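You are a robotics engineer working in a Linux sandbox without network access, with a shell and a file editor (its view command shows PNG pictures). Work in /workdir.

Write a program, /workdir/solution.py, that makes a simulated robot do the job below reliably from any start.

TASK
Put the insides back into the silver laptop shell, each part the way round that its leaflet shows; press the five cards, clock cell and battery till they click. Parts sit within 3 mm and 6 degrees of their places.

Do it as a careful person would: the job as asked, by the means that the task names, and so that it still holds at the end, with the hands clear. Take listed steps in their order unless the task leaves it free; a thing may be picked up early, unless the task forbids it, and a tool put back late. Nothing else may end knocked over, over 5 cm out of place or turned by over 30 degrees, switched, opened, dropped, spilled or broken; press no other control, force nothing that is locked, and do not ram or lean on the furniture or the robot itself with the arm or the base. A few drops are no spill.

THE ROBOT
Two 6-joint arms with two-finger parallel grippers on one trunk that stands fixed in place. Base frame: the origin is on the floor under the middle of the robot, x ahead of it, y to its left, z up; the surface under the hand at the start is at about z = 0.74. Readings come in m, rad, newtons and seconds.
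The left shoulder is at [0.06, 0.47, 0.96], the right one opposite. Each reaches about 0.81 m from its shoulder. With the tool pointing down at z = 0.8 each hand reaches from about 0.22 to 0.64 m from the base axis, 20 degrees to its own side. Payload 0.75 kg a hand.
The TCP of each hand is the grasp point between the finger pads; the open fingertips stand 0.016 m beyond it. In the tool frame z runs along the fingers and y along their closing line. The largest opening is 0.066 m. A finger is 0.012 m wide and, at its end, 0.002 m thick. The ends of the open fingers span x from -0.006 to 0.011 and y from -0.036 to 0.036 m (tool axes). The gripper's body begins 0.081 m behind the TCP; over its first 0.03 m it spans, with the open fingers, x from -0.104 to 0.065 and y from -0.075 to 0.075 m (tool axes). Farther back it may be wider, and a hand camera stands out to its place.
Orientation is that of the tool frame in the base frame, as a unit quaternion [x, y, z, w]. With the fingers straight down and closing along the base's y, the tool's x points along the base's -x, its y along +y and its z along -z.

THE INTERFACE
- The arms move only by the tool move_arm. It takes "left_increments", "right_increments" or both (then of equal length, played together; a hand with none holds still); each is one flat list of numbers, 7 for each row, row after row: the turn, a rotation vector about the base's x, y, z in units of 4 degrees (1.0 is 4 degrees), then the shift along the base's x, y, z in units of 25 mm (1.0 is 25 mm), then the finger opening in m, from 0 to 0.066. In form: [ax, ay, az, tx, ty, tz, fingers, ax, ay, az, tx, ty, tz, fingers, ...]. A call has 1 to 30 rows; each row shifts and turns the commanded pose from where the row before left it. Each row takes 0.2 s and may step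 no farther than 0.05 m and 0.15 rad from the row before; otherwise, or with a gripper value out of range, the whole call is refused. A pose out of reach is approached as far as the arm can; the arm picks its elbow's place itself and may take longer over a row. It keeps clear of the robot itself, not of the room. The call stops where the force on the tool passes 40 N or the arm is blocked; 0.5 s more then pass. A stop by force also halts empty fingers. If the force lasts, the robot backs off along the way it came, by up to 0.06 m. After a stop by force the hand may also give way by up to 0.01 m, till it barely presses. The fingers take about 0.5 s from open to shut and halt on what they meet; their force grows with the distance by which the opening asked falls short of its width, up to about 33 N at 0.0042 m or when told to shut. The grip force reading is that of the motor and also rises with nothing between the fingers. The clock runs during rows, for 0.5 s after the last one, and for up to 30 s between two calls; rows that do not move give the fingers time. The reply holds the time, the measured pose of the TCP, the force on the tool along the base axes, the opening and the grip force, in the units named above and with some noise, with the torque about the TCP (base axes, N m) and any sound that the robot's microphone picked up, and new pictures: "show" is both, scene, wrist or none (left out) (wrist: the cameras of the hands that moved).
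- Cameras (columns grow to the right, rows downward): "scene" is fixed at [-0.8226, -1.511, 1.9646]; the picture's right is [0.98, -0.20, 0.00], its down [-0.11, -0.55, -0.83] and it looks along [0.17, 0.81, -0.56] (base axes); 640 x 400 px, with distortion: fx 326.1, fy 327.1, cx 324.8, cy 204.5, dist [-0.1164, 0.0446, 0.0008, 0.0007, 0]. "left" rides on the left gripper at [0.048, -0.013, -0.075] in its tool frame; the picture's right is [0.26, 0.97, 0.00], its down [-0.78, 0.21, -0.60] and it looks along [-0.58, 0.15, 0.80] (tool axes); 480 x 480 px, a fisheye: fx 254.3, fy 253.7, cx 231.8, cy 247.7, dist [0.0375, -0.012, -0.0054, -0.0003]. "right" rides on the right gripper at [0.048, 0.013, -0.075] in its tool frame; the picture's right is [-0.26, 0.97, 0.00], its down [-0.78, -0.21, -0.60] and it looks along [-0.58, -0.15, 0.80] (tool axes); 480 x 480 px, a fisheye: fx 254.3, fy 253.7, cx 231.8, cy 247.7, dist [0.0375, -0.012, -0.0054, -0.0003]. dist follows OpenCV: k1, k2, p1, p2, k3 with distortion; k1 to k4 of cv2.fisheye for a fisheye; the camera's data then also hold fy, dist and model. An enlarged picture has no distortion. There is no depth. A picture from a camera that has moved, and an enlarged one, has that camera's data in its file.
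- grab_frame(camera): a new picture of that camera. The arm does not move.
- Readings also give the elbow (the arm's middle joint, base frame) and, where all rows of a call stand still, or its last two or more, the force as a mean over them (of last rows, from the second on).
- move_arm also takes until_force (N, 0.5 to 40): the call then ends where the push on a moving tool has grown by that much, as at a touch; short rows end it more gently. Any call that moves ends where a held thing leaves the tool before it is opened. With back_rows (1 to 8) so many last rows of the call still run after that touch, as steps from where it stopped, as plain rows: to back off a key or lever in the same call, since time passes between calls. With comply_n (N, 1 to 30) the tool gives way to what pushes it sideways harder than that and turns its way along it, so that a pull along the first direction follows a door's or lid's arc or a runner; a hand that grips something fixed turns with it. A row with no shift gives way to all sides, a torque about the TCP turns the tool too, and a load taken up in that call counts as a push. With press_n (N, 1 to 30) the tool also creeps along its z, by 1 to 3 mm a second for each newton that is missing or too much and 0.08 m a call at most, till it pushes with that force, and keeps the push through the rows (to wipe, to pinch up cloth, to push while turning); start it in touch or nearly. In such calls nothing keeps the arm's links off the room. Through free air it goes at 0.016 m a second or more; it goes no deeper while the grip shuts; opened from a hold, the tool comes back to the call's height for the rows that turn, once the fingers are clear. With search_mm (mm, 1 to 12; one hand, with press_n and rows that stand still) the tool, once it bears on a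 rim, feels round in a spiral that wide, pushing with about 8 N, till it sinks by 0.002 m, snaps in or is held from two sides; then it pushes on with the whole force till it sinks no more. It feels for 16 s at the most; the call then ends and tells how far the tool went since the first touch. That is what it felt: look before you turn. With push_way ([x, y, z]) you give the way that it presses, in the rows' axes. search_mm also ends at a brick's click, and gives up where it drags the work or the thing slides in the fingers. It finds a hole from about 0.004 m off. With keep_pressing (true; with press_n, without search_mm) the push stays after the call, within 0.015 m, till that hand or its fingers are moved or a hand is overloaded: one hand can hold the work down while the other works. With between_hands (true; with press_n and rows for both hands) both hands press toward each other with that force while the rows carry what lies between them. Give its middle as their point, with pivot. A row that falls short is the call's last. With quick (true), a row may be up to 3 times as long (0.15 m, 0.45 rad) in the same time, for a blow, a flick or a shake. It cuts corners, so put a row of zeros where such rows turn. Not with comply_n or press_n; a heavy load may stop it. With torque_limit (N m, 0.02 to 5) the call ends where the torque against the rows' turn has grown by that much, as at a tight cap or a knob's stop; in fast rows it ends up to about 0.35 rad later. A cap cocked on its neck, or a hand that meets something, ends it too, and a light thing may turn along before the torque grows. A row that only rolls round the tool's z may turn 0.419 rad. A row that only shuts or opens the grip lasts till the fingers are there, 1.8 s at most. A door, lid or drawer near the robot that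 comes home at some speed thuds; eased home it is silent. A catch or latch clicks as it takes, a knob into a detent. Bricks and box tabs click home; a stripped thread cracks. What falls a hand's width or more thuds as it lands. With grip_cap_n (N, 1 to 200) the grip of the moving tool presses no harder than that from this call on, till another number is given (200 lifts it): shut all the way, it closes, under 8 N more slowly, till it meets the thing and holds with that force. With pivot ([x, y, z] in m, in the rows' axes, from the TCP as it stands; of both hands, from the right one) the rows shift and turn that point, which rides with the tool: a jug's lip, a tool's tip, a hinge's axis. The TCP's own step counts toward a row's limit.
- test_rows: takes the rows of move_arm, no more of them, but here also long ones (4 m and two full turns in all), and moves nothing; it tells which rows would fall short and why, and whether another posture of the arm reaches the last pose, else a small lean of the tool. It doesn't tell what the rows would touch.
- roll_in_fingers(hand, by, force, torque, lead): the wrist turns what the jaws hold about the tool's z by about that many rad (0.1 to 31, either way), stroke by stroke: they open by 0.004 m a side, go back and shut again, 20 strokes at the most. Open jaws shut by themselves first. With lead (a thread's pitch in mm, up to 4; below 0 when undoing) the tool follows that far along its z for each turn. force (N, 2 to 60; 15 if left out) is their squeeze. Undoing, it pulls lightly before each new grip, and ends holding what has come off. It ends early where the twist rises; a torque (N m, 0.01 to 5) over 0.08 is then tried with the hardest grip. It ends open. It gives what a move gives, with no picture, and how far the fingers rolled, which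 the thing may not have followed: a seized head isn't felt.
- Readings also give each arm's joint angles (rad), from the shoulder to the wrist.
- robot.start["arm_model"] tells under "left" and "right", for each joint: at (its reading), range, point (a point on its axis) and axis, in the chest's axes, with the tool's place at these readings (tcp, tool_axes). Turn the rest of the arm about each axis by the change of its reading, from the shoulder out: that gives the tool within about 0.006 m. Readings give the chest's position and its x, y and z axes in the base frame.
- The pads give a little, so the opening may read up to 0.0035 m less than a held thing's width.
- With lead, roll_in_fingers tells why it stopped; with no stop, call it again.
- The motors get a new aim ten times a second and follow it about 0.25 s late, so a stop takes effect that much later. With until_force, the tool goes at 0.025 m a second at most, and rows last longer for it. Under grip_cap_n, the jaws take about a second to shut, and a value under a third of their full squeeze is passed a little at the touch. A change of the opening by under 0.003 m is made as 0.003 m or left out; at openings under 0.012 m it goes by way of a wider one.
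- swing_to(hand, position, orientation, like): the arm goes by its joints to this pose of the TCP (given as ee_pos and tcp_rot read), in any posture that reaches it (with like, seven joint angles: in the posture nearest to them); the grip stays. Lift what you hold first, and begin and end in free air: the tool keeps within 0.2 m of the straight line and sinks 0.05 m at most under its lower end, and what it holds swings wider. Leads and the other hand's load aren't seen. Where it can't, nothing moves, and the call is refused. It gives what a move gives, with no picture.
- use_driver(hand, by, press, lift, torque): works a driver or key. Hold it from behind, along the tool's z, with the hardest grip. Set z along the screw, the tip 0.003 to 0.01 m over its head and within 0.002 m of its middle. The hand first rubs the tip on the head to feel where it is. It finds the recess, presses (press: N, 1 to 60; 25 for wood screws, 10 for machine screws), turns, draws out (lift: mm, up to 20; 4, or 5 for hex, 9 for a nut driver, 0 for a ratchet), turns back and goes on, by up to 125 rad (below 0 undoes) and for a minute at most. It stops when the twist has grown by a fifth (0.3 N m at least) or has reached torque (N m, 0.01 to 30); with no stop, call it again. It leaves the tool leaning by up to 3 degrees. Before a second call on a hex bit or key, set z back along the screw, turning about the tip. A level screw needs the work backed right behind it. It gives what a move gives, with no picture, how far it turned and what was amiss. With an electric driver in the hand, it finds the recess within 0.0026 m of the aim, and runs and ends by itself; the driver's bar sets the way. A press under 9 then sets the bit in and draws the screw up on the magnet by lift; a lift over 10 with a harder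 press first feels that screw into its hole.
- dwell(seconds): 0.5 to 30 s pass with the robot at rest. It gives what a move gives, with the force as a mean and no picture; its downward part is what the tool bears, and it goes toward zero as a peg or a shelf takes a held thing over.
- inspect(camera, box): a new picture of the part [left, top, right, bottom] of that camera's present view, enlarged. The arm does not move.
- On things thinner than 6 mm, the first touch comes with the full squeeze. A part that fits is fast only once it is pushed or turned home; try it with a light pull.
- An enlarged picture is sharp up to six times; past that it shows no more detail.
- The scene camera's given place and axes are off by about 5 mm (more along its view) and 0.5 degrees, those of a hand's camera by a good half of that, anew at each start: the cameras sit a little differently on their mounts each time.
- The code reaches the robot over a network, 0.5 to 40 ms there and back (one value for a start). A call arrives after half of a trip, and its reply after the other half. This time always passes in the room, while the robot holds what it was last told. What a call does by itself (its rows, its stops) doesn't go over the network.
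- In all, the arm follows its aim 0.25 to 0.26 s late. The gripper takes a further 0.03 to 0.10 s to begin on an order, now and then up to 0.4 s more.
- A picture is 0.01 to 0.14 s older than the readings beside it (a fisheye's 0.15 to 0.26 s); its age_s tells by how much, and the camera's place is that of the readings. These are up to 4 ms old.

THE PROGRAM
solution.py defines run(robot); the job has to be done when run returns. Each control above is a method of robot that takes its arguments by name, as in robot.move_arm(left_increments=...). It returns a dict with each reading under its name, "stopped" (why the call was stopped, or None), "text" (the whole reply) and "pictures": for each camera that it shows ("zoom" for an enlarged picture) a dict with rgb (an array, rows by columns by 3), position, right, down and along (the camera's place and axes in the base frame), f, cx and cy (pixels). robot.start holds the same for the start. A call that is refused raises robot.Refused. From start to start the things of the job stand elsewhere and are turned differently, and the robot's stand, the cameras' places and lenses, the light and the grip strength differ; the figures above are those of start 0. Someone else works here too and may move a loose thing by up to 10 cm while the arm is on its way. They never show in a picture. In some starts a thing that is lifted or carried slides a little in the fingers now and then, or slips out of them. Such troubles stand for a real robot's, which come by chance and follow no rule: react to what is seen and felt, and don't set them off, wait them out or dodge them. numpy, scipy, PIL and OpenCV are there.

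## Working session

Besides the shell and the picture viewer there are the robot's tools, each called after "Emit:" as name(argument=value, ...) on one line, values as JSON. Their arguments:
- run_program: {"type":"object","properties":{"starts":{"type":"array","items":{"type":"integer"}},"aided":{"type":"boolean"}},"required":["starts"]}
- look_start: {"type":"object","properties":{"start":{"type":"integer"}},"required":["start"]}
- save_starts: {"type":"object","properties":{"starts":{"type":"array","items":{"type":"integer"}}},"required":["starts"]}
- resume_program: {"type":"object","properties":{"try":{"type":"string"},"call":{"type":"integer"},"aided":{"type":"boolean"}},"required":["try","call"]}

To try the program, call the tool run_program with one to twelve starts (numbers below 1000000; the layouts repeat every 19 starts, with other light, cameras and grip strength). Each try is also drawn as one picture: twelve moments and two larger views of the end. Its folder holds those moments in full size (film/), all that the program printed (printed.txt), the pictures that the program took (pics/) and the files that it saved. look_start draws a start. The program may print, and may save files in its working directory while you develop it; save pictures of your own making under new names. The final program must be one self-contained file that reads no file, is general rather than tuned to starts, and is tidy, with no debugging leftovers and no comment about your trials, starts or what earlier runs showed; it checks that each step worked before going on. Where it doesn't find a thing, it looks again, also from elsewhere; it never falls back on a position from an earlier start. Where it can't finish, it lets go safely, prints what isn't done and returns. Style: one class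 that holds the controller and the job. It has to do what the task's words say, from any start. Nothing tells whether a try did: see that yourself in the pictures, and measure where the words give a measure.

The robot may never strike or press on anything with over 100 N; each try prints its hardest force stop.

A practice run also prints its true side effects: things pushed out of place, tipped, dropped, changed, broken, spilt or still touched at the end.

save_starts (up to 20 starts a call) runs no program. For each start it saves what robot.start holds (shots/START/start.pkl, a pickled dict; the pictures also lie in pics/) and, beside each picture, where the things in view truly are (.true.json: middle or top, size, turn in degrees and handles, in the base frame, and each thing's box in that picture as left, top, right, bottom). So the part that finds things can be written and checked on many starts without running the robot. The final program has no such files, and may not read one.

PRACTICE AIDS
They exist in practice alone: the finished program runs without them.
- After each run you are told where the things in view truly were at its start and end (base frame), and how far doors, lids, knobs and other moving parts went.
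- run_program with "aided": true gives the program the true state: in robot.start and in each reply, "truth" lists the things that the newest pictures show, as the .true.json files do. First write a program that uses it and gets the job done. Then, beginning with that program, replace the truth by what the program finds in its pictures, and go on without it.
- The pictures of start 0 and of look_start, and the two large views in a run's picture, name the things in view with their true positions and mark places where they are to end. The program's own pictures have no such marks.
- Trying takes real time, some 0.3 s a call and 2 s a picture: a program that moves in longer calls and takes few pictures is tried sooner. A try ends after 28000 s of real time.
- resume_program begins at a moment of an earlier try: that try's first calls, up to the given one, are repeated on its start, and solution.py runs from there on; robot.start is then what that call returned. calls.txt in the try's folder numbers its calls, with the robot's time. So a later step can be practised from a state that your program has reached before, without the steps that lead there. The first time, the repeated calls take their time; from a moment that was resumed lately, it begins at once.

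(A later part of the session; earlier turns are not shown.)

```bash
cd /workdir; cat src/o_find.py src/p_plan.py src/q_handle.py
```

```text
    # Finding the parts.

    def things(self, *without):
        """Everything that is known to lie on the table."""
        without = [*without, *(hold.part for hold in self.held.values() if hold)]
        return [thing for thing in (self.shell, *self.parts, *self.clutter)
                if thing.pose is not None and all(thing is not other for other in without)]

    def masked(self, views, part):
        """The views without what stands in front of a part."""
        low = corners(part.solids)[:, 2].min() + (part.pose[2, 3] if part.pose is not None else self.table)
        over = [thing for thing in self.things(part) if thing.kind in PINCHES and thing.pose[2, 3] > low + MM
                or thing.kind == 'hinge']
        bodies = [apply(thing.pose, corners([solid])) for thing in over for solid in thing.solids]
        return [hide(view, [body for body in bodies if apply(inverse(view.camera), body)[:, 2].min() > .01]) for view in views]

    def recognise(self, kind, guess, views, error):
        """The best fit of a kind of part near a guess, whichever way round it lies."""
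        tilt = .1 if kind == 'pipe' else .03
        doubt = [error, error, .004, tilt, tilt, .1 if kind != 'cell' else .001]
        length, width, _ = np.ptp(corners(SHAPES[kind]), axis=0)
        turns = 1 if kind in EQUAL_TURNS else 4 if abs(length - width) < .0045 else 2
        return max((fit(SHAPES[kind], guess @ flat(0, 0, 0, 2 * np.pi * k / turns), views, doubt, error) for k in range(turns)),
                   key=lambda found: found.quality)

    def spot(self, part, views):
        """Seeks a part in wide views, passing over the places where other parts are known to be."""
        candidates = [(*candidate, view) for view in views for candidate in search(part.kind, view.plan)]
        others = [other for other in self.things(part) if other.kind == part.kind or other.kind in THIN and part.kind in THIN]
        tried, best = [other.pose[:2, 3] for other in others], None
        for score, x, y, yaw, view in sorted(candidates, key=lambda candidate: -candidate[0]):
            if score < .33 or best and score < best.score or len(tried) > len(others) + 5:
                break
            if any(norm(spot - (x, y)) < .02 for spot in tried) or cv2.pointPolygonTest(self.mat, (x, y), True) < -.06:
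                continue
            tried.append(np.array([x, y]))
            point, eye = np.array([x, y, view.point[2]]), view.camera[:3, 3]
            near = sorted((other for other in views if np.abs(project(other, point) - 240).max() < 220),
                          key=lambda other: unit(point - other.camera[:3, 3])[2])[:3]
            under = self.surface(point, part)
            for z in (under, self.table + PEDESTAL) if part.kind in THIN and under > self.table else (under,):
                middle = eye + (point - eye) * (eye[2] - z - part.solids[0].high) / (eye[2] - point[2])
                found = self.recognise(part.kind, flat(*middle[:2], z, yaw), near, .005)
                found.score = score * min(1, found.quality / .75)
                if found.quality > .45 and (not best or (found.score, found.quality) > (best.score, best.quality)):
                    best = found
        if best and best.score > (.5 if part.kind == 'cell' else .36):
            part.pose = best.pose
            return True
        return False

    def surface(self, point, *without):
        """The height of whatever lies under a point."""
        heights = self.table + np.arange(0, .03, .001)
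        free = clearance(np.array([[(*point[:2], z)] for z in heights]), self.things(*without)) > 0
        return heights[np.argmax(free)]

    def overview(self, x, y):
        view = self.look(np.array([x, y, self.table + .008]), .38, [HANDS[int(y < 0)]], distance=.3, tilt=0)
        view.plan = survey(view, view.point, .19, .001)
        return view

    def sweep(self):
        """Looks over the whole table and finds the parts that are not in their places."""
        views = [self.overview(x, y * side) for side in SIDES for x, y in SWEEP]
        self.chart(views)
        loose = [part for part in self.parts if not self.seated(part)]
        for part in loose:
            part.pose = None
        for part in sorted(loose, key=lambda part: -norm(corners(part.solids)).max()):
            self.spot(part, views)

    def chart(self, views):
        """Finds the mat, the pink pads and the leaflet."""
        step, origin = .004, np.array([.1, -.8])
        shares, total = np.zeros((2, 400, 400)), np.full((400, 400), 1e-9)
        for view in views:
            plan = survey(view, np.array([.9, 0, self.table]), .8, step)
            ground = np.dstack([*np.meshgrid(*(origin[:, None] + np.arange(400) * step)), np.full((400, 400), self.table)])
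            weight = plan.seen * unit(ground - view.camera[:3, 3])[..., 2] ** 16
            shares += weight * [plan.likeness['mat'], plan.likeness['pink']]
            total += weight

        def patches(mask, size):
            mask = cv2.morphologyEx(np.uint8(mask), cv2.MORPH_OPEN, np.ones((size, size)))
            outlines = cv2.findContours(mask, cv2.RETR_EXTERNAL, cv2.CHAIN_APPROX_SIMPLE)[0]
            return [origin + outline[:, 0] * step for outline in outlines if cv2.contourArea(outline) > 200]

        def thing(kind, outline, slabs):
            outline = cv2.convexHull(np.float32(outline))[:, 0] / MM
            solids = join(prism(outline + (back, 0), 0, high, 'white') for back, high in slabs)
            return SimpleNamespace(kind=kind, solids=solids, pose=flat(0, 0, self.table))

        mat, pink = shares / total > .35
        self.mat = cv2.convexHull(np.float32(np.vstack(patches(mat, 7))))
        inside = cv2.fillConvexPoly(np.zeros((400, 400), np.uint8), np.int32((self.mat - origin) / step), 1) > 0
        pink = cv2.morphologyEx(np.uint8(pink & inside), cv2.MORPH_CLOSE, np.ones((5, 5))) > 0
        self.clutter = [thing('pad', cv2.boxPoints(cv2.minAreaRect(np.float32(outline))), [(0, 5.5)]) for outline in patches(pink, 3)]
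        self.clutter += [thing('leaflet', outline, [(.3 * high - 12, high) for high in range(40, 360, 40)])
                         for outline in patches(inside & ~mat & ~pink & (total > 1e-6), 17) if outline[:, 0].min() > .6]

    def seated(self, part, play=0.):
        """Whether a part, as last seen, is in its place."""
        if part.pose is None or part.base.pose is None or part.base is not self.shell and not self.seated(part.base, play):
            return False
        miss = inverse(part.base.pose @ part.home) @ part.pose
        askew = min(abs(wrap(yaw_of(miss) - yaw * DEG)) for yaw in EQUAL_TURNS.get(part.kind, [0])) if part.kind != 'cell' else 0
        height = apply(miss, level(part.solids[0], 0))[:, 2].max()
        return norm(miss[:2, 3]) < 2 * MM + play and askew < 4 * DEG + 20 * play and height < 1.6 * MM + 2 * play

    # Planning.

    def strain(self, hand, tips):
        """How awkward poses are for an arm and for its camera; infinite where it cannot take them."""
        above = flat(0, 0, .03) @ tips
        spare = np.minimum(leeway(self.solve(hand, tips)), leeway(self.solve(hand, above)) + .05)
        slant = np.arccos(tips[..., 2, :3] @ unit(self.lens[hand][:3, 3]))
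        cost = .08 / np.maximum(spare, .01) + np.square(np.maximum(0, slant / DEG - 40) / 15)
        return np.where((spare > .05) & self.allowed(hand, tips), cost, np.inf)

    def crowding(self, part, place, options):
        """The cost of each grip on a part at a place, from the room that the fingers have there."""
        room = clearance(apply(place, options.points), self.things(part))
        return np.where(room > .1 * MM, .8 * MM / (np.maximum(room, 0) + .5 * MM), np.inf)

    def strains(self, places, options):
        """The strain by place, hand and grip."""
        return np.stack([self.strain(hand, places[..., None, :, :] @ options.tips) for hand in HANDS], -2)

    def efforts(self, part, place, options):
        return self.strains(place, options) + self.crowding(part, place, options)

    def free_places(self, part):
        """Poses where a part could be put down for a while, on the mat or on the shell's floor."""
        places = []
        for x in np.arange(.23, .68, .03):
            for y in np.arange(-.35, .45, .03):
                aside = np.abs(apply(inverse(self.shell.pose), (x, y, self.table))[:2]) - (.185, .1225)
                if cv2.pointPolygonTest(self.mat, (x, y), True) > .045:
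                    places += [flat(x, y, self.table + (.004 if aside.max() < -.02 else 0), yaw) for yaw in np.arange(12) * 30 * DEG]
        places = np.array(places)
        points = apply(places, footprint(part.solids, max(.008, norm(corners(part.solids)).max() / 5))) * (1, 1, 0)
        floor = SimpleNamespace(solids=self.shell.solids[1:], pose=self.shell.pose)
        free = clearance(points + UP * (self.table - .01), [floor, *self.things(part, self.shell)]) > .007
        free &= (places[:, 2, 3] > self.table) | (clearance(points + UP * (self.table - .01), [self.shell]) > .007)
        return places[free]

    def route(self, part, options, taking, direct=True):
        """The cheapest next leg of a part's way: a hand, a grip, and the place to put it down at (None for its own)."""
        homes = [part.home @ flat(0, 0, 0, yaw * DEG) for yaw in EQUAL_TURNS.get(part.kind, [0])]
        costs = taking + np.array([self.efforts(part, part.base.pose @ home, options) for home in homes]) + (0 if direct else np.inf)
        turned, hand, grip = np.unravel_index(costs.argmin(), costs.shape)
        best = SimpleNamespace(cost=costs.min(), hand=HANDS[hand], grip=grip, relay=None, home=homes[turned])
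        detour = 6 if part.kind in THIN else 3
        if best.cost > detour + 2 and np.isfinite(taking).any():
            later = grips(part.kind)
            giving = np.min([self.efforts(part, part.base.pose @ home, later) for home in homes], 0) + later.costs
            places = self.free_places(part)
            hopes = np.concatenate([(self.strains(some, options) + taking).min((1, 2)) + (self.strains(some, later) + giving).min((1, 2))
                                    for some in np.array_split(places, len(places) // 40 + 1)])
            for place in places[np.argsort(hopes)[:20]]:
                costs = taking + self.efforts(part, place, options)
                cost = costs.min() + (self.efforts(part, place, later) + giving).min() + detour
                if cost < best.cost:
                    hand, grip = np.unravel_index(costs.argmin(), costs.shape)
                    best = SimpleNamespace(cost=cost, hand=HANDS[hand], grip=grip, relay=place)
        best.tip, best.width = options.tips[best.grip], options.widths[best.grip]
        return best

    def plan(self, part):
        """How to take a part and where to; a part that cannot be pinched squarely is first fetched with a skew grip."""
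        for askew in ((0,), (-28, -14, 14, 28)):
            options = grips(part.kind, askew)
            taking = self.efforts(part, part.pose, options) + options.costs
            keep = np.flatnonzero(np.isfinite(taking).any(0))
            if len(keep):
                options = SimpleNamespace(**{key: values[keep] for key, values in vars(options).items()})
                leg = self.route(part, options, taking[:, keep], 0 in askew)
                if np.isfinite(leg.cost):
                    return leg
        raise Setback('no way to take it and to put it in its place')

    # Taking parts and putting them down.

    def middle(self, part, place=None):
        return apply(part.pose if place is None else place, UP * part.solids[0].high)

    def span(self, part):
        return .03 + 2 * norm(corners(part.solids)[:, :2]).max()

    def examine(self, part):
        """Takes a close look at a part where it is thought to be; tells whether it is there."""
        view = self.look(self.middle(part), self.span(part))
        found = self.recognise(part.kind, part.pose, self.masked([view], part), .005)
        if found.quality > .55:
            self.update(part, found.pose)
        return found.quality > .55

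    def update(self, thing, place):
        """Notes a new pose of a thing, and of the parts that it holds."""
        change = place @ inverse(thing.pose)
        for part in [part for part in self.parts if part.base is thing and self.seated(part, 4 * MM)]:
            self.update(part, change @ part.pose)
        thing.pose = place

    def locate(self, part):
        """Finds a part: where it was last seen, else round about there, else anywhere on the table."""
        if part.pose is not None and (self.examine(part) or self.spot(part, [self.overview(*part.pose[:2, 3])]) and self.examine(part)):
            return
        self.sweep()
        if part.pose is None or not self.examine(part):
            raise Setback('it was not found')

    def register(self, base, views, error=2 * MM):
        """Measures the shell or the board afresh near where the views look; gives its pose as it appears there."""
        focus = pose(apply(inverse(base.pose), views[0].point) * (1, 1, 0))
        solids = [SimpleNamespace(**{**vars(solid), 'outline': solid.outline - focus[:2, 3]}) for solid in base.solids]
        found = fit(solids, base.pose @ focus, self.masked(views, base), [error, error, .0015, .006, .006, 6 * error], 2 * error)
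        if found.quality < .5 or found.count < 25:
            raise Setback('the %s is not where it was' % base.kind)
        change = inverse(base.pose @ focus) @ found.pose
        self.update(base, base.pose @ focus @ flat(*change[:2, 3], 0, yaw_of(change)) @ inverse(focus))
        return found.pose @ inverse(focus)

    def pinch(self, hand, part):
        self.play(hand, [], opening=0, wait=1, grip_cap_n=HANDLING[part.kind].squeeze)
        return self.reading[hand + '_finger_gap']

    def measure_hold(self, hand, error):
        """Looks how the held part lies in the fingers."""
        hold, tip = self.held[hand], self.tip(hand)
        view = self.snapshot(hand, self.middle(hold.part, tip @ hold.place), self.span(hold.part))
        found = fit(hold.part.solids, tip @ hold.place, [view], [error] * 3 + [.08, .08, .08 if hold.part.kind != 'cell' else .001], 2 * error)
        if found.quality < .45:
            raise Setback('it is not in the fingers as it should be')
        hold.place = inverse(tip) @ found.pose

    def pick(self, part, leg):
        hand = leg.hand
        gaps = np.minimum(leg.width + MM * np.array([14, 10, 7, 5, 3.5]), WIDEST)
        rooms = clearance(apply(part.pose @ leg.tip, np.array([gripper(gap) for gap in gaps])) + UP * 2 * MM, self.things(part), 1.5 * MM)
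        opening = max(gaps[rooms.argmax()], .012)
        depth = min(corners(part.solids)[:, 2].max() - leg.tip[2, 3], .014)
        self.travel(hand, shifted(part.pose @ leg.tip, UP * (depth + .014)), opening=opening, wait=1)
        view = self.snapshot(hand, self.middle(part), self.span(part))
        found = fit(part.solids, part.pose, self.masked([view], part), [.003, .003, .002, .02, .02, .04 if part.kind != 'cell' else .001])
        if found.quality < .5:
            raise Setback('it has moved')
        self.update(part, found.pose)
        goal = part.pose @ leg.tip
        self.settle(hand, shifted(goal, UP * (depth + .002)), MM, 2)
        self.settle(hand, goal, .5 * MM, 3)
        gap = self.pinch(hand, part)
        if not leg.width - .008 < gap < leg.width + .005 or gap < .002:
            self.release(hand, opening)
            raise Setback('the fingers missed it')
        place = inverse(self.tip(hand)) @ part.pose
        place[1, 3] = inverse(leg.tip)[1, 3]
        self.held[hand] = SimpleNamespace(part=part, place=place, width=min(leg.width, gap + .0035))
        self.move(hand, shifted(goal, UP * .02), pace=.005)
        self.measure_hold(hand, .003)

    def release(self, hand, opening=None):
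        """Opens the fingers a little and draws them up."""
        hold, self.held[hand] = self.held[hand], None
        if hold:
            hold.part.pose = self.tip(hand) @ hold.place
        self.play(hand, [], opening=opening or max(hold.width + .0035, .012), wait=2, grip_cap_n=200)
        tip = self.tip(hand)
        self.move(hand, shifted(tip, UP * .006), pace=.002)
        self.move(hand, self.raised(hand, self.tip(hand), tip[2, 3] + .03), pace=.01)

    def put_down(self, hand, place):
        goal = place @ inverse(self.held[hand].place)
        self.travel(hand, shifted(goal, UP * .012))
        self.measure_hold(hand, .002)
        self.lower(hand, place @ inverse(self.held[hand].place), .004)
        self.release(hand)

    def lower(self, hand, goal, start, beyond=1.5 * MM):
        """Lets the hand down from a height over a goal until something bears it; gives the height where that is."""
        self.settle(hand, shifted(goal, UP * start), .35 * MM)
        height = self.tip(hand)[2, 3] - goal[2, 3]
        for _ in range(12):
            before = height
            self.move(hand, shifted(goal, UP * max(height - 1.6 * MM, -beyond)), pace=.001, push=-.5 * UP, free=False)
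            height = self.tip(hand)[2, 3] - goal[2, 3]
            if before - height < .5 * MM:
                break
        return height

    def insert(self, hand, home):
        """Brings the held part over its place, lines the two up by sight and feels it in."""
        hold = self.held[hand]
        part, rim = hold.part, HANDLING[hold.part.kind].rim
        target = part.base.pose @ home
        self.travel(hand, shifted(target @ inverse(hold.place), UP * .026), wait=1)
        self.measure_hold(hand, .002)
        view = self.snapshot(hand, target[:3, 3], self.span(part) + .04)
        view = hide(view, [apply(self.tip(hand) @ hold.place, corners([solid])) for solid in part.solids])
        goal = self.register(part.base, [view]) @ home @ inverse(hold.place)
        for attempt in range(10):
            offset = .3 * MM * np.sqrt(attempt) * np.array([np.cos(2.4 * attempt), np.sin(2.4 * attempt), 0])
            height = self.lower(hand, shifted(goal, offset), rim + 1.5 * MM)
            if height < max(rim - 1.2 * MM, 0) * .5 + HANDLING[part.kind].drop * .7 + .5 * MM:
                break
        self.release(hand)

    def inspect(self, part):
        """Looks at a part and at what it sits on; tells whether it is in its place."""
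        view = self.look(self.middle(part), self.span(part) + .03)
        local = self.register(part.base, [view])
        found = fit(part.solids, part.pose, self.masked([view], part), [.003, .003, .003, .08, .08, .08 if part.kind != 'cell' else .001], .005)
        if found.quality < .5:
            return False
        self.update(part, part.base.pose @ inverse(local) @ found.pose)
        return self.seated(part)

    def fetch(self, part):
        """One leg of a part's way: takes it and puts it in its place or, failing that, somewhere better."""
        self.locate(part)
        leg = self.plan(part)
        self.pick(part, leg)
        hold = self.held[leg.hand]
        options = ways(part.kind, [inverse(hold.place)], [hold.width], [0])
        leg = self.route(part, options, np.where(np.array(HANDS) == leg.hand, 0, np.inf)[:, None])
        if not np.isfinite(leg.cost):
            self.put_down(leg.hand, part.pose)
        elif leg.relay is not None:
            self.put_down(leg.hand, leg.relay)
        else:
            self.insert(leg.hand, leg.home)
            return self.inspect(part)
```

```bash
cd /workdir; for f in dev/mk.sh dev/dbg.py dev/t15.py dev/t16.py dev/sf.py dev/fg.py dev/off.py dev/lib2.py; do echo "#### $f"; cat $f; done
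```

```text
#### dev/mk.sh
cd /workdir; cat src/[a-z]_*.py "$@" > solution.py; python3 -m py_compile solution.py && wc -l solution.py
#### dev/dbg.py

import pickle,time,os,sys,traceback
np.set_printoptions(precision=1,suppress=True,linewidth=220)
LOG=open('log.txt','w');VIEWS=[];NC=[0]
def log(*a): print(NC[0],*a,file=LOG,flush=True)
def pack(v):
    d=dict(vars(v));d.pop('plan',0);d['image']=(np.clip(np.exp(v.image[...,:3])-14+.5,0,255).astype(np.uint8),v.image[...,3]>.5);return d
class Spy:
    def __init__(s,r): s.r=r;s.start=r.start;s.Refused=r.Refused;s.truth=[]
    def __getattr__(s,k):
        def f(**kw):
            NC[0]+=1;o=getattr(s.r,k)(**kw);s.truth=o.get('truth') or s.truth
            if o.get('stopped'): log('   STOPPED',o['stopped'])
            for l in o['text'].split('\n'):
                if 'click' in l or 'thud' in l or 'sound' in l.lower(): log('   SOUND',l[:200])
            return o
        return f
def d6(d): return '[%.1f %.1f %.1f | %.1f %.1f %.1f]'%(*d[:3]*1e3,*d[3:]/DEG)
_fit=fit;QUIET=[0]
def fit(solids,guess,views,doubt,error=4*MM):
    f=_fit(solids,guess,views,doubt,error)
    if not QUIET[0]:
        k=([k for k,s in SHAPES.items() if len(s)==len(solids) and s[0].high==solids[0].high and np.allclose(np.ptp(s[0].outline,axis=0),np.ptp(solids[0].outline,axis=0))]+['?'])[0]
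        log('     fit',k,'q%.2f n%d'%(f.quality,f.count),d6(difference(inverse(guess)@f.pose,np.eye(4))))
        pickle.dump((NC[0],k,[pack(v) for v in views],solids,guess,f.pose,doubt,error),open('fit%04d_%d.pkl'%(NC[0],len(VIEWS)),'wb'));VIEWS.append(0)
    return f
def trace(a,name,show=None,quiet=False):
    f=getattr(a,name)
    def g(*x,**k):
        log(' >',name,*[getattr(v,'kind',v) for v in x if isinstance(v,str) or hasattr(v,'kind')]) if not show else 0
        QUIET[0]+=quiet
        try: r=f(*x,**k)
        except Setback as e: log('  SETBACK in',name,e);raise
        finally: QUIET[0]-=quiet
        if show: log('  ',name,show(r,*x))
        return r
    setattr(a,name,g)
def save(a,tag):
    pickle.dump(({k:v for k,v in vars(a).items() if k not in('robot','reading') and not callable(v)},NC[0]),open('state%04d.pkl'%NC[0],'wb'));log('STATE',tag,'t=%.0f cpu=%.0f'%(a.reading['clock'],time.process_time()))
def begin(robot,state=None):
    spy=Spy(robot)
    if state:
        d,n=pickle.load(open('/workdir/runs/'+state,'rb'));NC[0]=n
        a=LaptopAssembler(SimpleNamespace(start=pickle.load(open('/workdir/shots/0/start.pkl','rb'))));vars(a).update(d);a.robot=spy;a.reading=robot.start
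    else: a=LaptopAssembler(spy)
    for n in('calibrate','sweep','spot'): trace(a,n,quiet=True)
    for n in('locate','pick','insert','put_down','release'): trace(a,n)
    trace(a,'route',lambda r,p,*x:'%s c%.1f %s w%.0f tip%s lean%.0f %s'%(p.kind,r.cost,r.hand,r.width*1e3,r.tip[:3,3]*1e3,np.degrees(np.arcsin(r.tip[2,0])),'' if r.relay is None else 'RELAY %s'%(r.relay[:3,3]*1e3)))
    trace(a,'pinch',lambda r,h,p:'gap %.1f F %.1f'%(r*1e3,a.reading[h+'_finger_force']))
    trace(a,'lower',lambda r,h,g,*x:'h %.1f miss %s F %s'%(r*1e3,d6(difference(a.tip(h),g)),a.force(h)))
    trace(a,'inspect',lambda r,p:'%s %s %s'%(p.kind,r,d6(difference(inverse(p.base.pose@p.home)@p.pose,np.eye(4)))))
    return a
#### dev/t15.py
def run(robot):
    a=begin(robot);a.calibrate();a.sweep()
    for p in a.parts[:3]:
        for k in range(3):
            save(a,p.kind)
            try:
                if a.fetch(p): break
            except Setback as e:
                for h in HANDS:
                    if a.held[h]: a.release(h)
    save(a,'end')
#### dev/t16.py
def run(robot):
    a=begin(robot);S=[];adj=a.adjust;F=[]
    def adj2(s,e,o):
        S[:]=[(pack(v),f) for v,f in s];return adj(s,e,o)
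    a.adjust=adj2;fs=a.find_shell
    def fs2(h):
        r=fs(h);F.append((pack(a.snapshot(h,a.tip(h)[:3,3],.1)),a.reading[h+'_finger_gap']));return r
    a.find_shell=fs2;a.calibrate()
    for h in HANDS:
        a.look(np.array([.5,SHOULDER[h][1]*.6,.74]),.2,[h]);F.append((pack(a.snapshot(h,a.tip(h)[:3,3],.1)),a.reading[h+'_finger_gap']))
    pickle.dump((S,F,a.mount,a.lens,a.offsets,a.shell.pose),open('F.pkl','wb'))
#### dev/sf.py
exec(open('dev/sw.py').read())
def unpack(d): rgb,m=d['image'];return SimpleNamespace(**{**d,'image':np.dstack([tones(rgb),m.astype(np.float32)])})
def loadfit(r,n):
    n,_,j=str(n).partition('.');fs=sorted(glob.glob('%s/fit%04d_*.pkl'%(r,int(n))),key=lambda f:int(f.split('_')[-1][:-4]))
    N,k,V,solids,guess,P,doubt,error=pickle.load(open(fs[int(j or 0)],'rb'));return SimpleNamespace(kind=k,views=[unpack(v) for v in V],solids=solids,guess=guess,pose=P,doubt=doubt,error=error)
def lastrun(s=None): return sorted(glob.glob('runs/*_start%s'%(s or '*')))[-1]
if __name__=='__main__':
    r=sys.argv[1] if '/' in sys.argv[1] else lastrun(sys.argv[1].strip('-'));ims=[];lb=[]
    for n in sys.argv[2:]:
        f=loadfit(r,n.strip('cr'))
        for v in f.views: ims.append(overlay(v,[(f.solids,f.pose)] if 'r' not in n else [],crop='c' in n));lb.append(n+f.kind)
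    sheet(ims,cols=min(4,len(ims)),size=400 if len(ims)>3 else 480,labels=lb)
#### dev/fg.py
exec(open('dev/sf.py').read().split("if __name__")[0])
r=lastrun();S=pickle.load(open(sorted(glob.glob(r+'/state*'))[-1],'rb'))[0];ims=[]
for n,gap in((116,26),(124,11.6),(165,11.2),(91,59.1),(249,25.4),(242,40),(84,66),(162,11.2)):
    v=loadfit(r,n).views[0];tip=forward(v.hand,v.joints+S['offsets'][v.hand])[0]@pose((0,0,.016));v.image[...,3]=1;im=(255*(rgb_of(v)/255)**.5).astype(np.uint8)
    for b in fingers(tip,gap*MM): cv2.polylines(im,[cv2.convexHull(np.clip(project(v,b),-2e4,2e4).astype(np.int32))],True,(255,0,0))
    ims.append(im)
sheet(ims,cols=4,size=420)
print({h:difference(S['mount'][h]@S['lens'][h],S['lens'][h])*1e3 for h in HANDS},S['lens']['left'][:3,3])
#### dev/off.py
exec(open('dev/sw.py').read())
exec(''.join(open(f).read() for f in sorted(glob.glob('src/[m-z]_*.py'))))
def offline(start):
    return LaptopAssembler(SimpleNamespace(start=pickle.load(open('shots/%d/start.pkl'%start,'rb'))))
def draw(a,im,step=.001):
    px=lambda p:np.int32(np.c_[.8-p[:,1],.85-p[:,0]]/step)
    for t in a.things():
        for s in t.solids[:1] if t.kind in('leaflet','shell','board') else t.solids: cv2.polylines(im,[px(apply(t.pose,level(s,s.high)))],True,(255,0,255))
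    cv2.polylines(im,[px(a.mat[:,0])],True,(255,255,0));return im
#### dev/lib2.py
import pickle
np.set_printoptions(precision=1,suppress=True,linewidth=200)
PICS=[]
def start3(robot):
    a=LaptopAssembler(robot)
    a.offsets={'left':np.radians([-0.46,0.37,-0.52,1.56,2.6,0.59])*MIRROR['left'],'right':np.radians([0.72,-0.28,-0.23,-2.5,0.48,2.15])}
    a.opening={h:robot.start[h+'_finger_gap'] for h in HANDS}
    return a
def see(a,h,n,tag=''):
    r=a.robot.grab_frame(camera=h);PICS.append((tag,r['pictures'][h]));pickle.dump(PICS,open('P.pkl','wb'));t=[t for t in r['truth'] if n in t['name']]
    if not t: t=[t for t in a.robot.grab_frame(camera='scene')['truth'] if n in t['name']]
    t=t[0];print(tag,'tip',a.tip(h)[:3,3]*1e3,'F',a.force(h),n,t['centre'],t['yaw'],t['tilt']);return flat(*t['centre'][:2],.74,t['yaw']*DEG)
def stand(a,h,n,F,L,t,gap,pre=4,hc=.004):
    u=F[:3,0];R=tool_axes(yaw_of(F),12*DEG);corner=R@[-.006,0,0]
    def at(p): return pose(p-corner,R)
    P=apply(F,[-L/2-.008,0,hc])
    a.move(h,at(P+UP*.06),opening=gap,pace=.04);a.settle(h,at(P+UP*.015),.0015);a.settle(h,at(P),.0008)
    G=at(P+u*.018)
    for k in range(5):
        b=a.tip(h)[:3,3];a.move(h,G,pace=.003,push=u*pre,free=False);d=(a.tip(h)[:3,3]-b)@u
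        G=shifted(G,u*((a.tip(h)[:3,3]-G[:3,3])@u+.002));print('adv',d*1e3)
        if d<.0012: break
    P=a.tip(h)[:3,3]+corner;hc=P[2]-.74;see(a,h,n,'contact')
    for a0,a1 in((0,8),(8,20),(20,45),(45,70),(70,90)):
        A=np.radians(np.linspace(a0,a1,(a1-a0)//2+1)[1:])
        path=[a.solve(h,at(P+u*(L-L*np.cos(f)-(t-hc)*np.sin(f))+UP*(L*np.sin(f)+hc*np.cos(f)-hc))) for f in A]
        push=[pre*(u*np.cos(f)-UP*np.sin(f))+.6*(u*np.sin(f)+UP*np.cos(f)) for f in A]
        a.play(h,path,push=np.array(push),free=False);see(a,h,n,'arc%d'%a1)
    a.move(h,shifted(a.tip(h),UP*.03),pace=.004);return see(a,h,n,'off')
def stand2(a,h,n,F,L,t,pre=3,hc=.002,roll=12,follow=0,side=1):
    u=F[:3,0];v=F[:3,1]
    def at(p,f=0):
        R=turn(v*(follow*min(f,50*DEG)-roll*DEG))@tool_axes(yaw_of(F)+side*np.pi/2);return pose(p+R[:,1]*np.sign(R[:,1]@u)*.033,R)
    def cp(): T=a.tip(h);return T[:3,3]-T[:3,1]*np.sign(T[:3,1]@u)*.033
    P=apply(F,[-L/2-.008,0,hc])
    a.move(h,at(P+UP*.06),opening=.066,pace=.04);a.settle(h,at(P+UP*.015),.0015);a.settle(h,at(P),.0008)
    for k in range(8):
        b=cp();G=P+u*((b-P)@u+.003);a.move(h,at(G),pace=.003,push=u*pre*.5,free=False);d=(cp()-b)@u;print('adv %.1f'%(d*1e3),end=' ')
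        if d<.0012: break
    P=cp();hc=P[2]-.74;see(a,h,n,'contact');print(P*1e3)
    for a0,a1 in((0,10),(10,20),(20,28),(28,36),(36,46),(46,58),(58,70),(70,80),(80,90)):
        A=np.radians(np.linspace(a0,a1,(a1-a0)//2+1)[1:])
        path=[a.solve(h,at(P+u*(L-L*np.cos(f)-(t-hc)*np.sin(f))+UP*(L*np.sin(f)+hc*np.cos(f)-hc),f)) for f in A]
        push=[pre/max(np.cos(f),.5)*(u*np.cos(f)-UP*np.sin(f))+.6*(u*np.sin(f)+UP*np.cos(f)) for f in A]
        a.play(h,path,push=np.array(push),free=False);see(a,h,n,'arc%d'%a1)
    a.move(h,shifted(a.tip(h),UP*.03),pace=.004);return see(a,h,n,'off')
def camE(robot,h):
    s=robot.start;p=s['pictures'][h]
    return inverse(pose(s[h+'_ee_pos'],Rotation.from_quat(s[h+'_tcp_rot']).as_matrix())@TIP)@pose(p['position'],np.array([p['right'],p['down'],p['along']]).T)
def fish(p,c):
    r=np.hypot(c[0],c[1]);th=np.arctan2(r,c[2]);k=p['dist'];td=th*(1+k[0]*th**2+k[1]*th**4+k[2]*th**6+k[3]*th**8)
    return np.array([p['cx']+p['f']*td*c[0]/r,p['cy']+p['fy']*td*c[1]/r])
```

```bash
cd /workdir; for f in dev/sw.py dev/vis.py dev/p1.py dev/sheet.py; do echo "#### $f"; cat $f; done; ls runs/034_start9 runs/033_start3 | head -60
```

```text
#### dev/sw.py
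exec(open('dev/vis.py').read())
def loadV(r):
    V,n,shell,truth=pickle.load(open(r+'/V.pkl','rb'));out=[]
    for d in V:
        rgb,m=d['image'];out.append(SimpleNamespace(**{**d,'image':np.dstack([tones(rgb),m.astype(np.float32)])}))
    l=0
    for v in out: l=v.light=daylight(v.image,l)
    return out,n,shell,truth
RUNS=['runs/032_start%d'%s for s in (0,1,2,4,5,6,7,8)]
NAMES={'shell':'shell','board':'main board','blower':'blower','caddy':'caddy','drive':'drive','reader':'reader','port':'port board','jack':'jack','speaker':'speaker','hinge':'hinge','pipe':'heat pipe','chip':'core chip','battery':'battery','memory':'memory','storage':'storage','modem':'modem','radio':'radio','cell':'cell'}
def mosaic(V,step=.001):
    X,Y=np.meshgrid(np.arange(.85,.12,-step),np.arange(.8,-.72,-step),indexing='ij');P=np.dstack([X,Y,0*X+.748]);best=np.full(X.shape,-9.);out=np.zeros(X.shape+(3,),np.uint8)
    for v in V:
        im=sample(v.image,project(v,P));r=unit(P-v.camera[:3,3]);s=np.where(im[...,3]>.99,-r[...,2],-10);m=s>best;best[m]=s[m];out[m]=np.clip(np.exp(im[m][:,:3])-14,0,255)
    return out
REST={'chip':.0145,'memory':.0135,'storage':.0135,'modem':.0135,'radio':.0135,'cell':.0135}
def good_views(V,p,n=3):
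    o=[]
    for v in V:
        u=project(v,p)
        if np.all(np.abs(u-240)<215) and v.image[int(u[1]),int(u[0]),3]>.5: o.append((unit(p-v.camera[:3,3])[2],v))
    return [v for _,v in sorted(o,key=lambda a:a[0])[:n]]
#### dev/vis.py
import sys,pickle,ast,time,glob;sys.path.insert(0,'/workdir/dev')
from sheet import sheet
for f in('a_geom','b_models','c_vision'): exec(open('/workdir/src/%s.py'%f).read())
np.set_printoptions(precision=2,suppress=True,linewidth=200)
def loadD(): return sum([pickle.load(open('/workdir/runs/%s/D.pkl'%r,'rb')) for r in('028_start3','030_start3')],[])
def rgb_of(view): return np.clip(np.exp(view.image[...,:3])-14,0,255)
def overlay(view,items,zoom=1.,gamma=.7,crop=False):
    im=(255*(rgb_of(view)/255)**gamma*(.6+.4*view.image[...,3:])).astype(np.uint8);off=np.zeros(2)
    if crop:
        uv=project(view,apply(items[0][1],corners(items[0][0])));c=(uv.max(0)+uv.min(0))/2;w=min(np.ptp(uv,axis=0).max()*.6,240);off=np.clip(c-w,0,480-2*w).astype(int);im=im[off[1]:off[1]+int(2*w),off[0]:off[0]+int(2*w)];zoom*=480/len(im)
    im=cv2.resize(im,None,fx=zoom,fy=zoom,interpolation=cv2.INTER_CUBIC)
    for solids,P in items:
        step=max(.2*MM,1.26*abs(apply(inverse(P),view.camera[:3,3])[2])/view.focal);m=match_edges(solids,P,view,step,6)
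        if not m: continue
        s,p=pick_peaks(m.scores,np.zeros(len(m.scores)),1.);ok=(p>.55)&(abs(s)<1.8)
        for u,o in zip((project(view,apply(P,m.points))-off+.5)*zoom-.5,ok): cv2.circle(im,tuple(np.rint(u*8).astype(int)),7,(0,255,0) if o else (255,0,0),-1,cv2.LINE_AA,3)
    return im
class Source:
    def __init__(s,name):
        s.text=open('/workdir/src/b_models.py').read();t=ast.parse(s.text);d=[n for n in t.body if isinstance(n,ast.Assign) and getattr(n.targets[0],'id','')=='SHAPES'][0].value
        node=d.values[[k.value for k in d.keys].index(name)];s.spans=[];s.v=[]
        class T(ast.NodeTransformer):
            def visit_UnaryOp(_,n):
                return _.num(n,-n.operand.value) if isinstance(n.operand,ast.Constant) else _.generic_visit(n)
            def visit_Constant(_,n): return _.num(n,n.value) if not isinstance(n.value,str) else n
            def num(_,n,v):
                s.spans.append((n.lineno,n.col_offset,n.end_col_offset));s.v.append(v);return ast.parse('V[%d]'%(len(s.v)-1),mode='eval').body
        s.code=compile(ast.fix_missing_locations(ast.Expression(T().visit(node))),'m','eval');s.v=np.array(s.v,float)
        s.ctx=[s.text.split('\n')[l-1][max(0,a-14):a]+'['+s.text.split('\n')[l-1][a:b]+']' for l,a,b in s.spans]
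    def make(s,v): return eval(s.code,{**globals(),'V':v})
def refine(name,views,poses,shared=False,sigma=1.,pose_doubt=None,tie=None):
    """one linear step; poses per view (or shared); prints suggested numbers"""
    S=Source(name);solids=S.make(S.v);n=len(S.v)
    def pts(v):
        so=S.make(v);rings=[level(b,b.high if up else b.low) for a,b in zip(solids,so) for up in([True] if a.high==a.low else [True,False])]
        return np.vstack(rings),np.vstack([np.roll(r,-1,0) for r in rings])
    A0,B0=pts(S.v);dA=[];dB=[]
    for k in range(n):
        A,B=pts(S.v+np.eye(n)[k]*1e-3);dA.append((A-A0)*1e3);dB.append((B-B0)*1e3)
    dA=np.array(dA);dB=np.array(dB);R=[];Sc=[];st=[]
    for i,(v,P) in enumerate(zip(views,poses)):
        step=max(.2*MM,1.26*abs(apply(inverse(P),v.camera[:3,3])[2])/v.focal);m=match_edges(solids,P,v,step,10)
        if not m: continue
        J=np.einsum('knc,nc->nk',dA[:,m.edge]*(1-m.share[:,None])+dB[:,m.edge]*m.share[:,None],m.rows[:,:3])
        Z=np.zeros((len(J),6*len(views)+6));Z[:,6*i:6*i+6]=m.rows;Z[:,-6:]=m.rows;R.append(np.c_[J,Z]);Sc.append(m.scores)
    R=np.vstack(R);Sc=np.vstack(Sc);pd=np.array(pose_doubt if pose_doubt is not None else [.004]*3+[.02]*3)
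    W=np.diag(np.r_[np.ones(n)/sigma**2,np.tile(1/pd**2,len(views)),1/np.array([.005,.005,.0003,.003,.003,.05])**2]);x=np.zeros(R.shape[1])
    for sp in(8,6,4,3,2,2,1.5,1.5,1.2):
        s,p=pick_peaks(Sc,R@x,sp);w=np.clip(2*p-.7,0,1)/(1+((s-R@x)/sp)**2)**2/6
        H=R.T*w@R+W;x=np.linalg.solve(H,R.T*w@s)
    sd=np.sqrt(np.diag(np.linalg.inv(H)))[:n]
    return S,x[:n],sd,[P@nudged(np.eye(4),x[n+6*i:n+6*i+6]+x[-6:]) for i,P in enumerate(poses)]
def suggest(S,dx,sd):
    L=S.text.split('\n');ls=sorted({l for l,_,_ in S.spans})
    for (l,a,b),v,d,e in sorted(zip(S.spans,S.v,dx,sd),reverse=True):
        if abs(d)>.12: L[l-1]=L[l-1][:a]+'%g→%.1f%s'%(v,v+d,'?' if e>.4 else '')+L[l-1][b:]
    for l in ls: print(L[l-1].strip())
def colours(solids,views,poses):
    C={}
    for v,P in zip(views,poses):
        eye=apply(inverse(P),v.camera[:3,3]);c=cast(eye,corners(solids));o=c.min(0);st=max(np.ptp(c,axis=0).max()/500,.0002);f=paint(solids,eye,o,np.ptp(c,axis=0),st)
        ok=cv2.erode(f,np.ones((3,3)))==cv2.dilate(f,np.ones((3,3)));g=np.dstack(np.meshgrid(np.arange(f.shape[1]),np.arange(f.shape[0]))+(0*f,))*st+np.r_[o,0]
        im=sample(v.image,project(v,apply(P,g)));ok&=im[...,3]>.99
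        for k in np.unique(f[ok]):
            if k: C.setdefault((solids[(k-1)//2].colour,'top' if k%2 else 'side'),[]).append(np.median(np.exp(im[ok&(f==k)][:,:3])-14,0))
    for k,c in sorted(C.items()): print('  ',k,np.median(c,0).astype(int),np.percentile(np.mean(c,1),[5,95]).astype(int),end=';')
    print()
#### dev/p1.py
import json
exec(open('dev/off.py').read())
def world(s):
    T={}
    for f in glob.glob('shots/%d/pics/000_*.true.json'%s):
        for t in json.load(open(f))['things']: T[t['name'],t['centre'][0],t['centre'][1]]=t
    a=offline(s);G=[]
    for t in T.values():
        k=[k for k,nm in NAMES.items() if nm in t['name']]
        if not k or k[0] in CARDS+('cell',): continue
        k=k[0];P=flat(*t['centre'][:2],(t['foot_top_z'][0] if k=='pipe' else .74)+REST.get(k,0),(t['yaw']+180*('left' in t['name']))*DEG);G.append((k,P))
        if k=='shell': a.shell.pose=P
        if k=='chip':
            for kk,x,y in(('storage',.004,.069),('memory',0,.133),('memory',0,.197),('radio',-.09,.196),('modem',-.091,.133),('cell',-.092,.07)): G.append((kk,P@flat(x,y,-.001,-np.pi/2 if (kk,y) not in(('memory',.133),('modem',.133)) else np.pi/2)))
            a.clutter.append(SimpleNamespace(kind='pad',solids=box(-45,98,170,250,0,5.5,'pink'),pose=shifted(P,-UP*.0145)))
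    for k,P in G:
        for p in a.parts:
            if p.kind==k and p.pose is None: p.pose=P;break
    x,y=a.shell.pose[:2,3];a.mat=np.float32([[[x-.225,y-.53]],[[x+.5,y-.53]],[[x+.5,y+.53]],[[x-.225,y+.53]]])
    return a
if __name__=='__main__':
  for s in range(int(sys.argv[1]),19,2):
    a=world(s);o='%2d (%.2f %5.2f)'%(s,*a.shell.pose[:2,3]);t=time.process_time()
    for p in a.parts:
        if p.kind in PINCHES:
            if p.pose is None: o+=' %s?'%p.kind[:4]
            else:
                try:
                    b=a.plan(p)
                    if p.kind=='battery': o+=' [%.0f,%.0f,%.0f]'%(b.tip[0,3]*1e3,b.width*1e3,np.degrees(np.arccos(-b.tip[2,2])))
                    if b.cost>9 or p.kind=='battery': o+=' %s:%s%.1f'%(p.kind[:4],'R' if b.relay is not None else '',b.cost)
                except Setback: o+=' %s:NO-%s%s'%(p.kind[:4],'' if np.isfinite(a.efforts(p,p.pose,grips(p.kind))).any() else 'pick','' if np.isfinite(a.efforts(p,p.base.pose@p.home,grips(p.kind))).any() else 'put')
        p.pose=p.base.pose@p.home
    print(o,'%.0fs'%(time.process_time()-t),flush=True)
#### dev/sheet.py
import cv2,numpy as np,pickle,sys
def sheet(ims,out='/tmp/a.png',cols=3,size=480,labels=None):
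    t=[]
    for i,im in enumerate(ims):
        s=size/max(im.shape[:2]); im=cv2.resize(im,None,fx=s,fy=s,interpolation=cv2.INTER_AREA if s<1 else cv2.INTER_CUBIC)
        if im.ndim==2: im=np.dstack([im]*3)
        c=np.zeros((size,size,3),np.uint8);c[:im.shape[0],:im.shape[1]]=im[:size,:size]
        if labels: cv2.putText(c,str(labels[i]),(3,14),0,.5,(255,0,255),1)
        t.append(c)
    while len(t)%cols: t.append(t[0]*0)
    cv2.imwrite(out,np.vstack([np.hstack(t[i:i+cols]) for i in range(0,len(t),cols)])[...,::-1])
if __name__=='__main__':
    P=pickle.load(open(sys.argv[1],'rb'))
    ks=sys.argv[3:]
    sheet([np.rot90(P[k]['rgb'],2).copy() for k in ks],sys.argv[2],labels=ks)
runs/033_start3:
calls.txt
film
film.png
fit0082_0.pkl
fit0082_1.pkl
fit0082_2.pkl
fit0082_3.pkl
fit0084_4.pkl
fit0091_5.pkl
fit0093_6.pkl
fit0094_7.pkl
fit0111_8.pkl
fit0111_9.pkl
fit0114_10.pkl
fit0114_11.pkl
fit0114_12.pkl
fit0114_13.pkl
fit0116_14.pkl
fit0124_15.pkl
fit0129_16.pkl
fit0129_17.pkl
fit0129_18.pkl
fit0129_19.pkl
fit0131_20.pkl
fit0139_21.pkl
fit0141_22.pkl
fit0153_23.pkl
fit0153_24.pkl
fit0153_25.pkl
fit0153_26.pkl
fit0155_27.pkl
fit0162_28.pkl
fit0164_29.pkl
fit0165_30.pkl
fit0238_31.pkl
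fit0238_32.pkl
fit0240_33.pkl
fit0240_34.pkl
fit0242_35.pkl
fit0249_36.pkl
fit0252_37.pkl
fit0253_38.pkl
fit0272_39.pkl
fit0272_40.pkl
log.txt
pics
printed.txt
solution.py
state0080.pkl
state0111.pkl
state0127.pkl
state0151.pkl
state0238.pkl
state0272.pkl

runs/034_start9:
F.pkl
calls.txt
film
```

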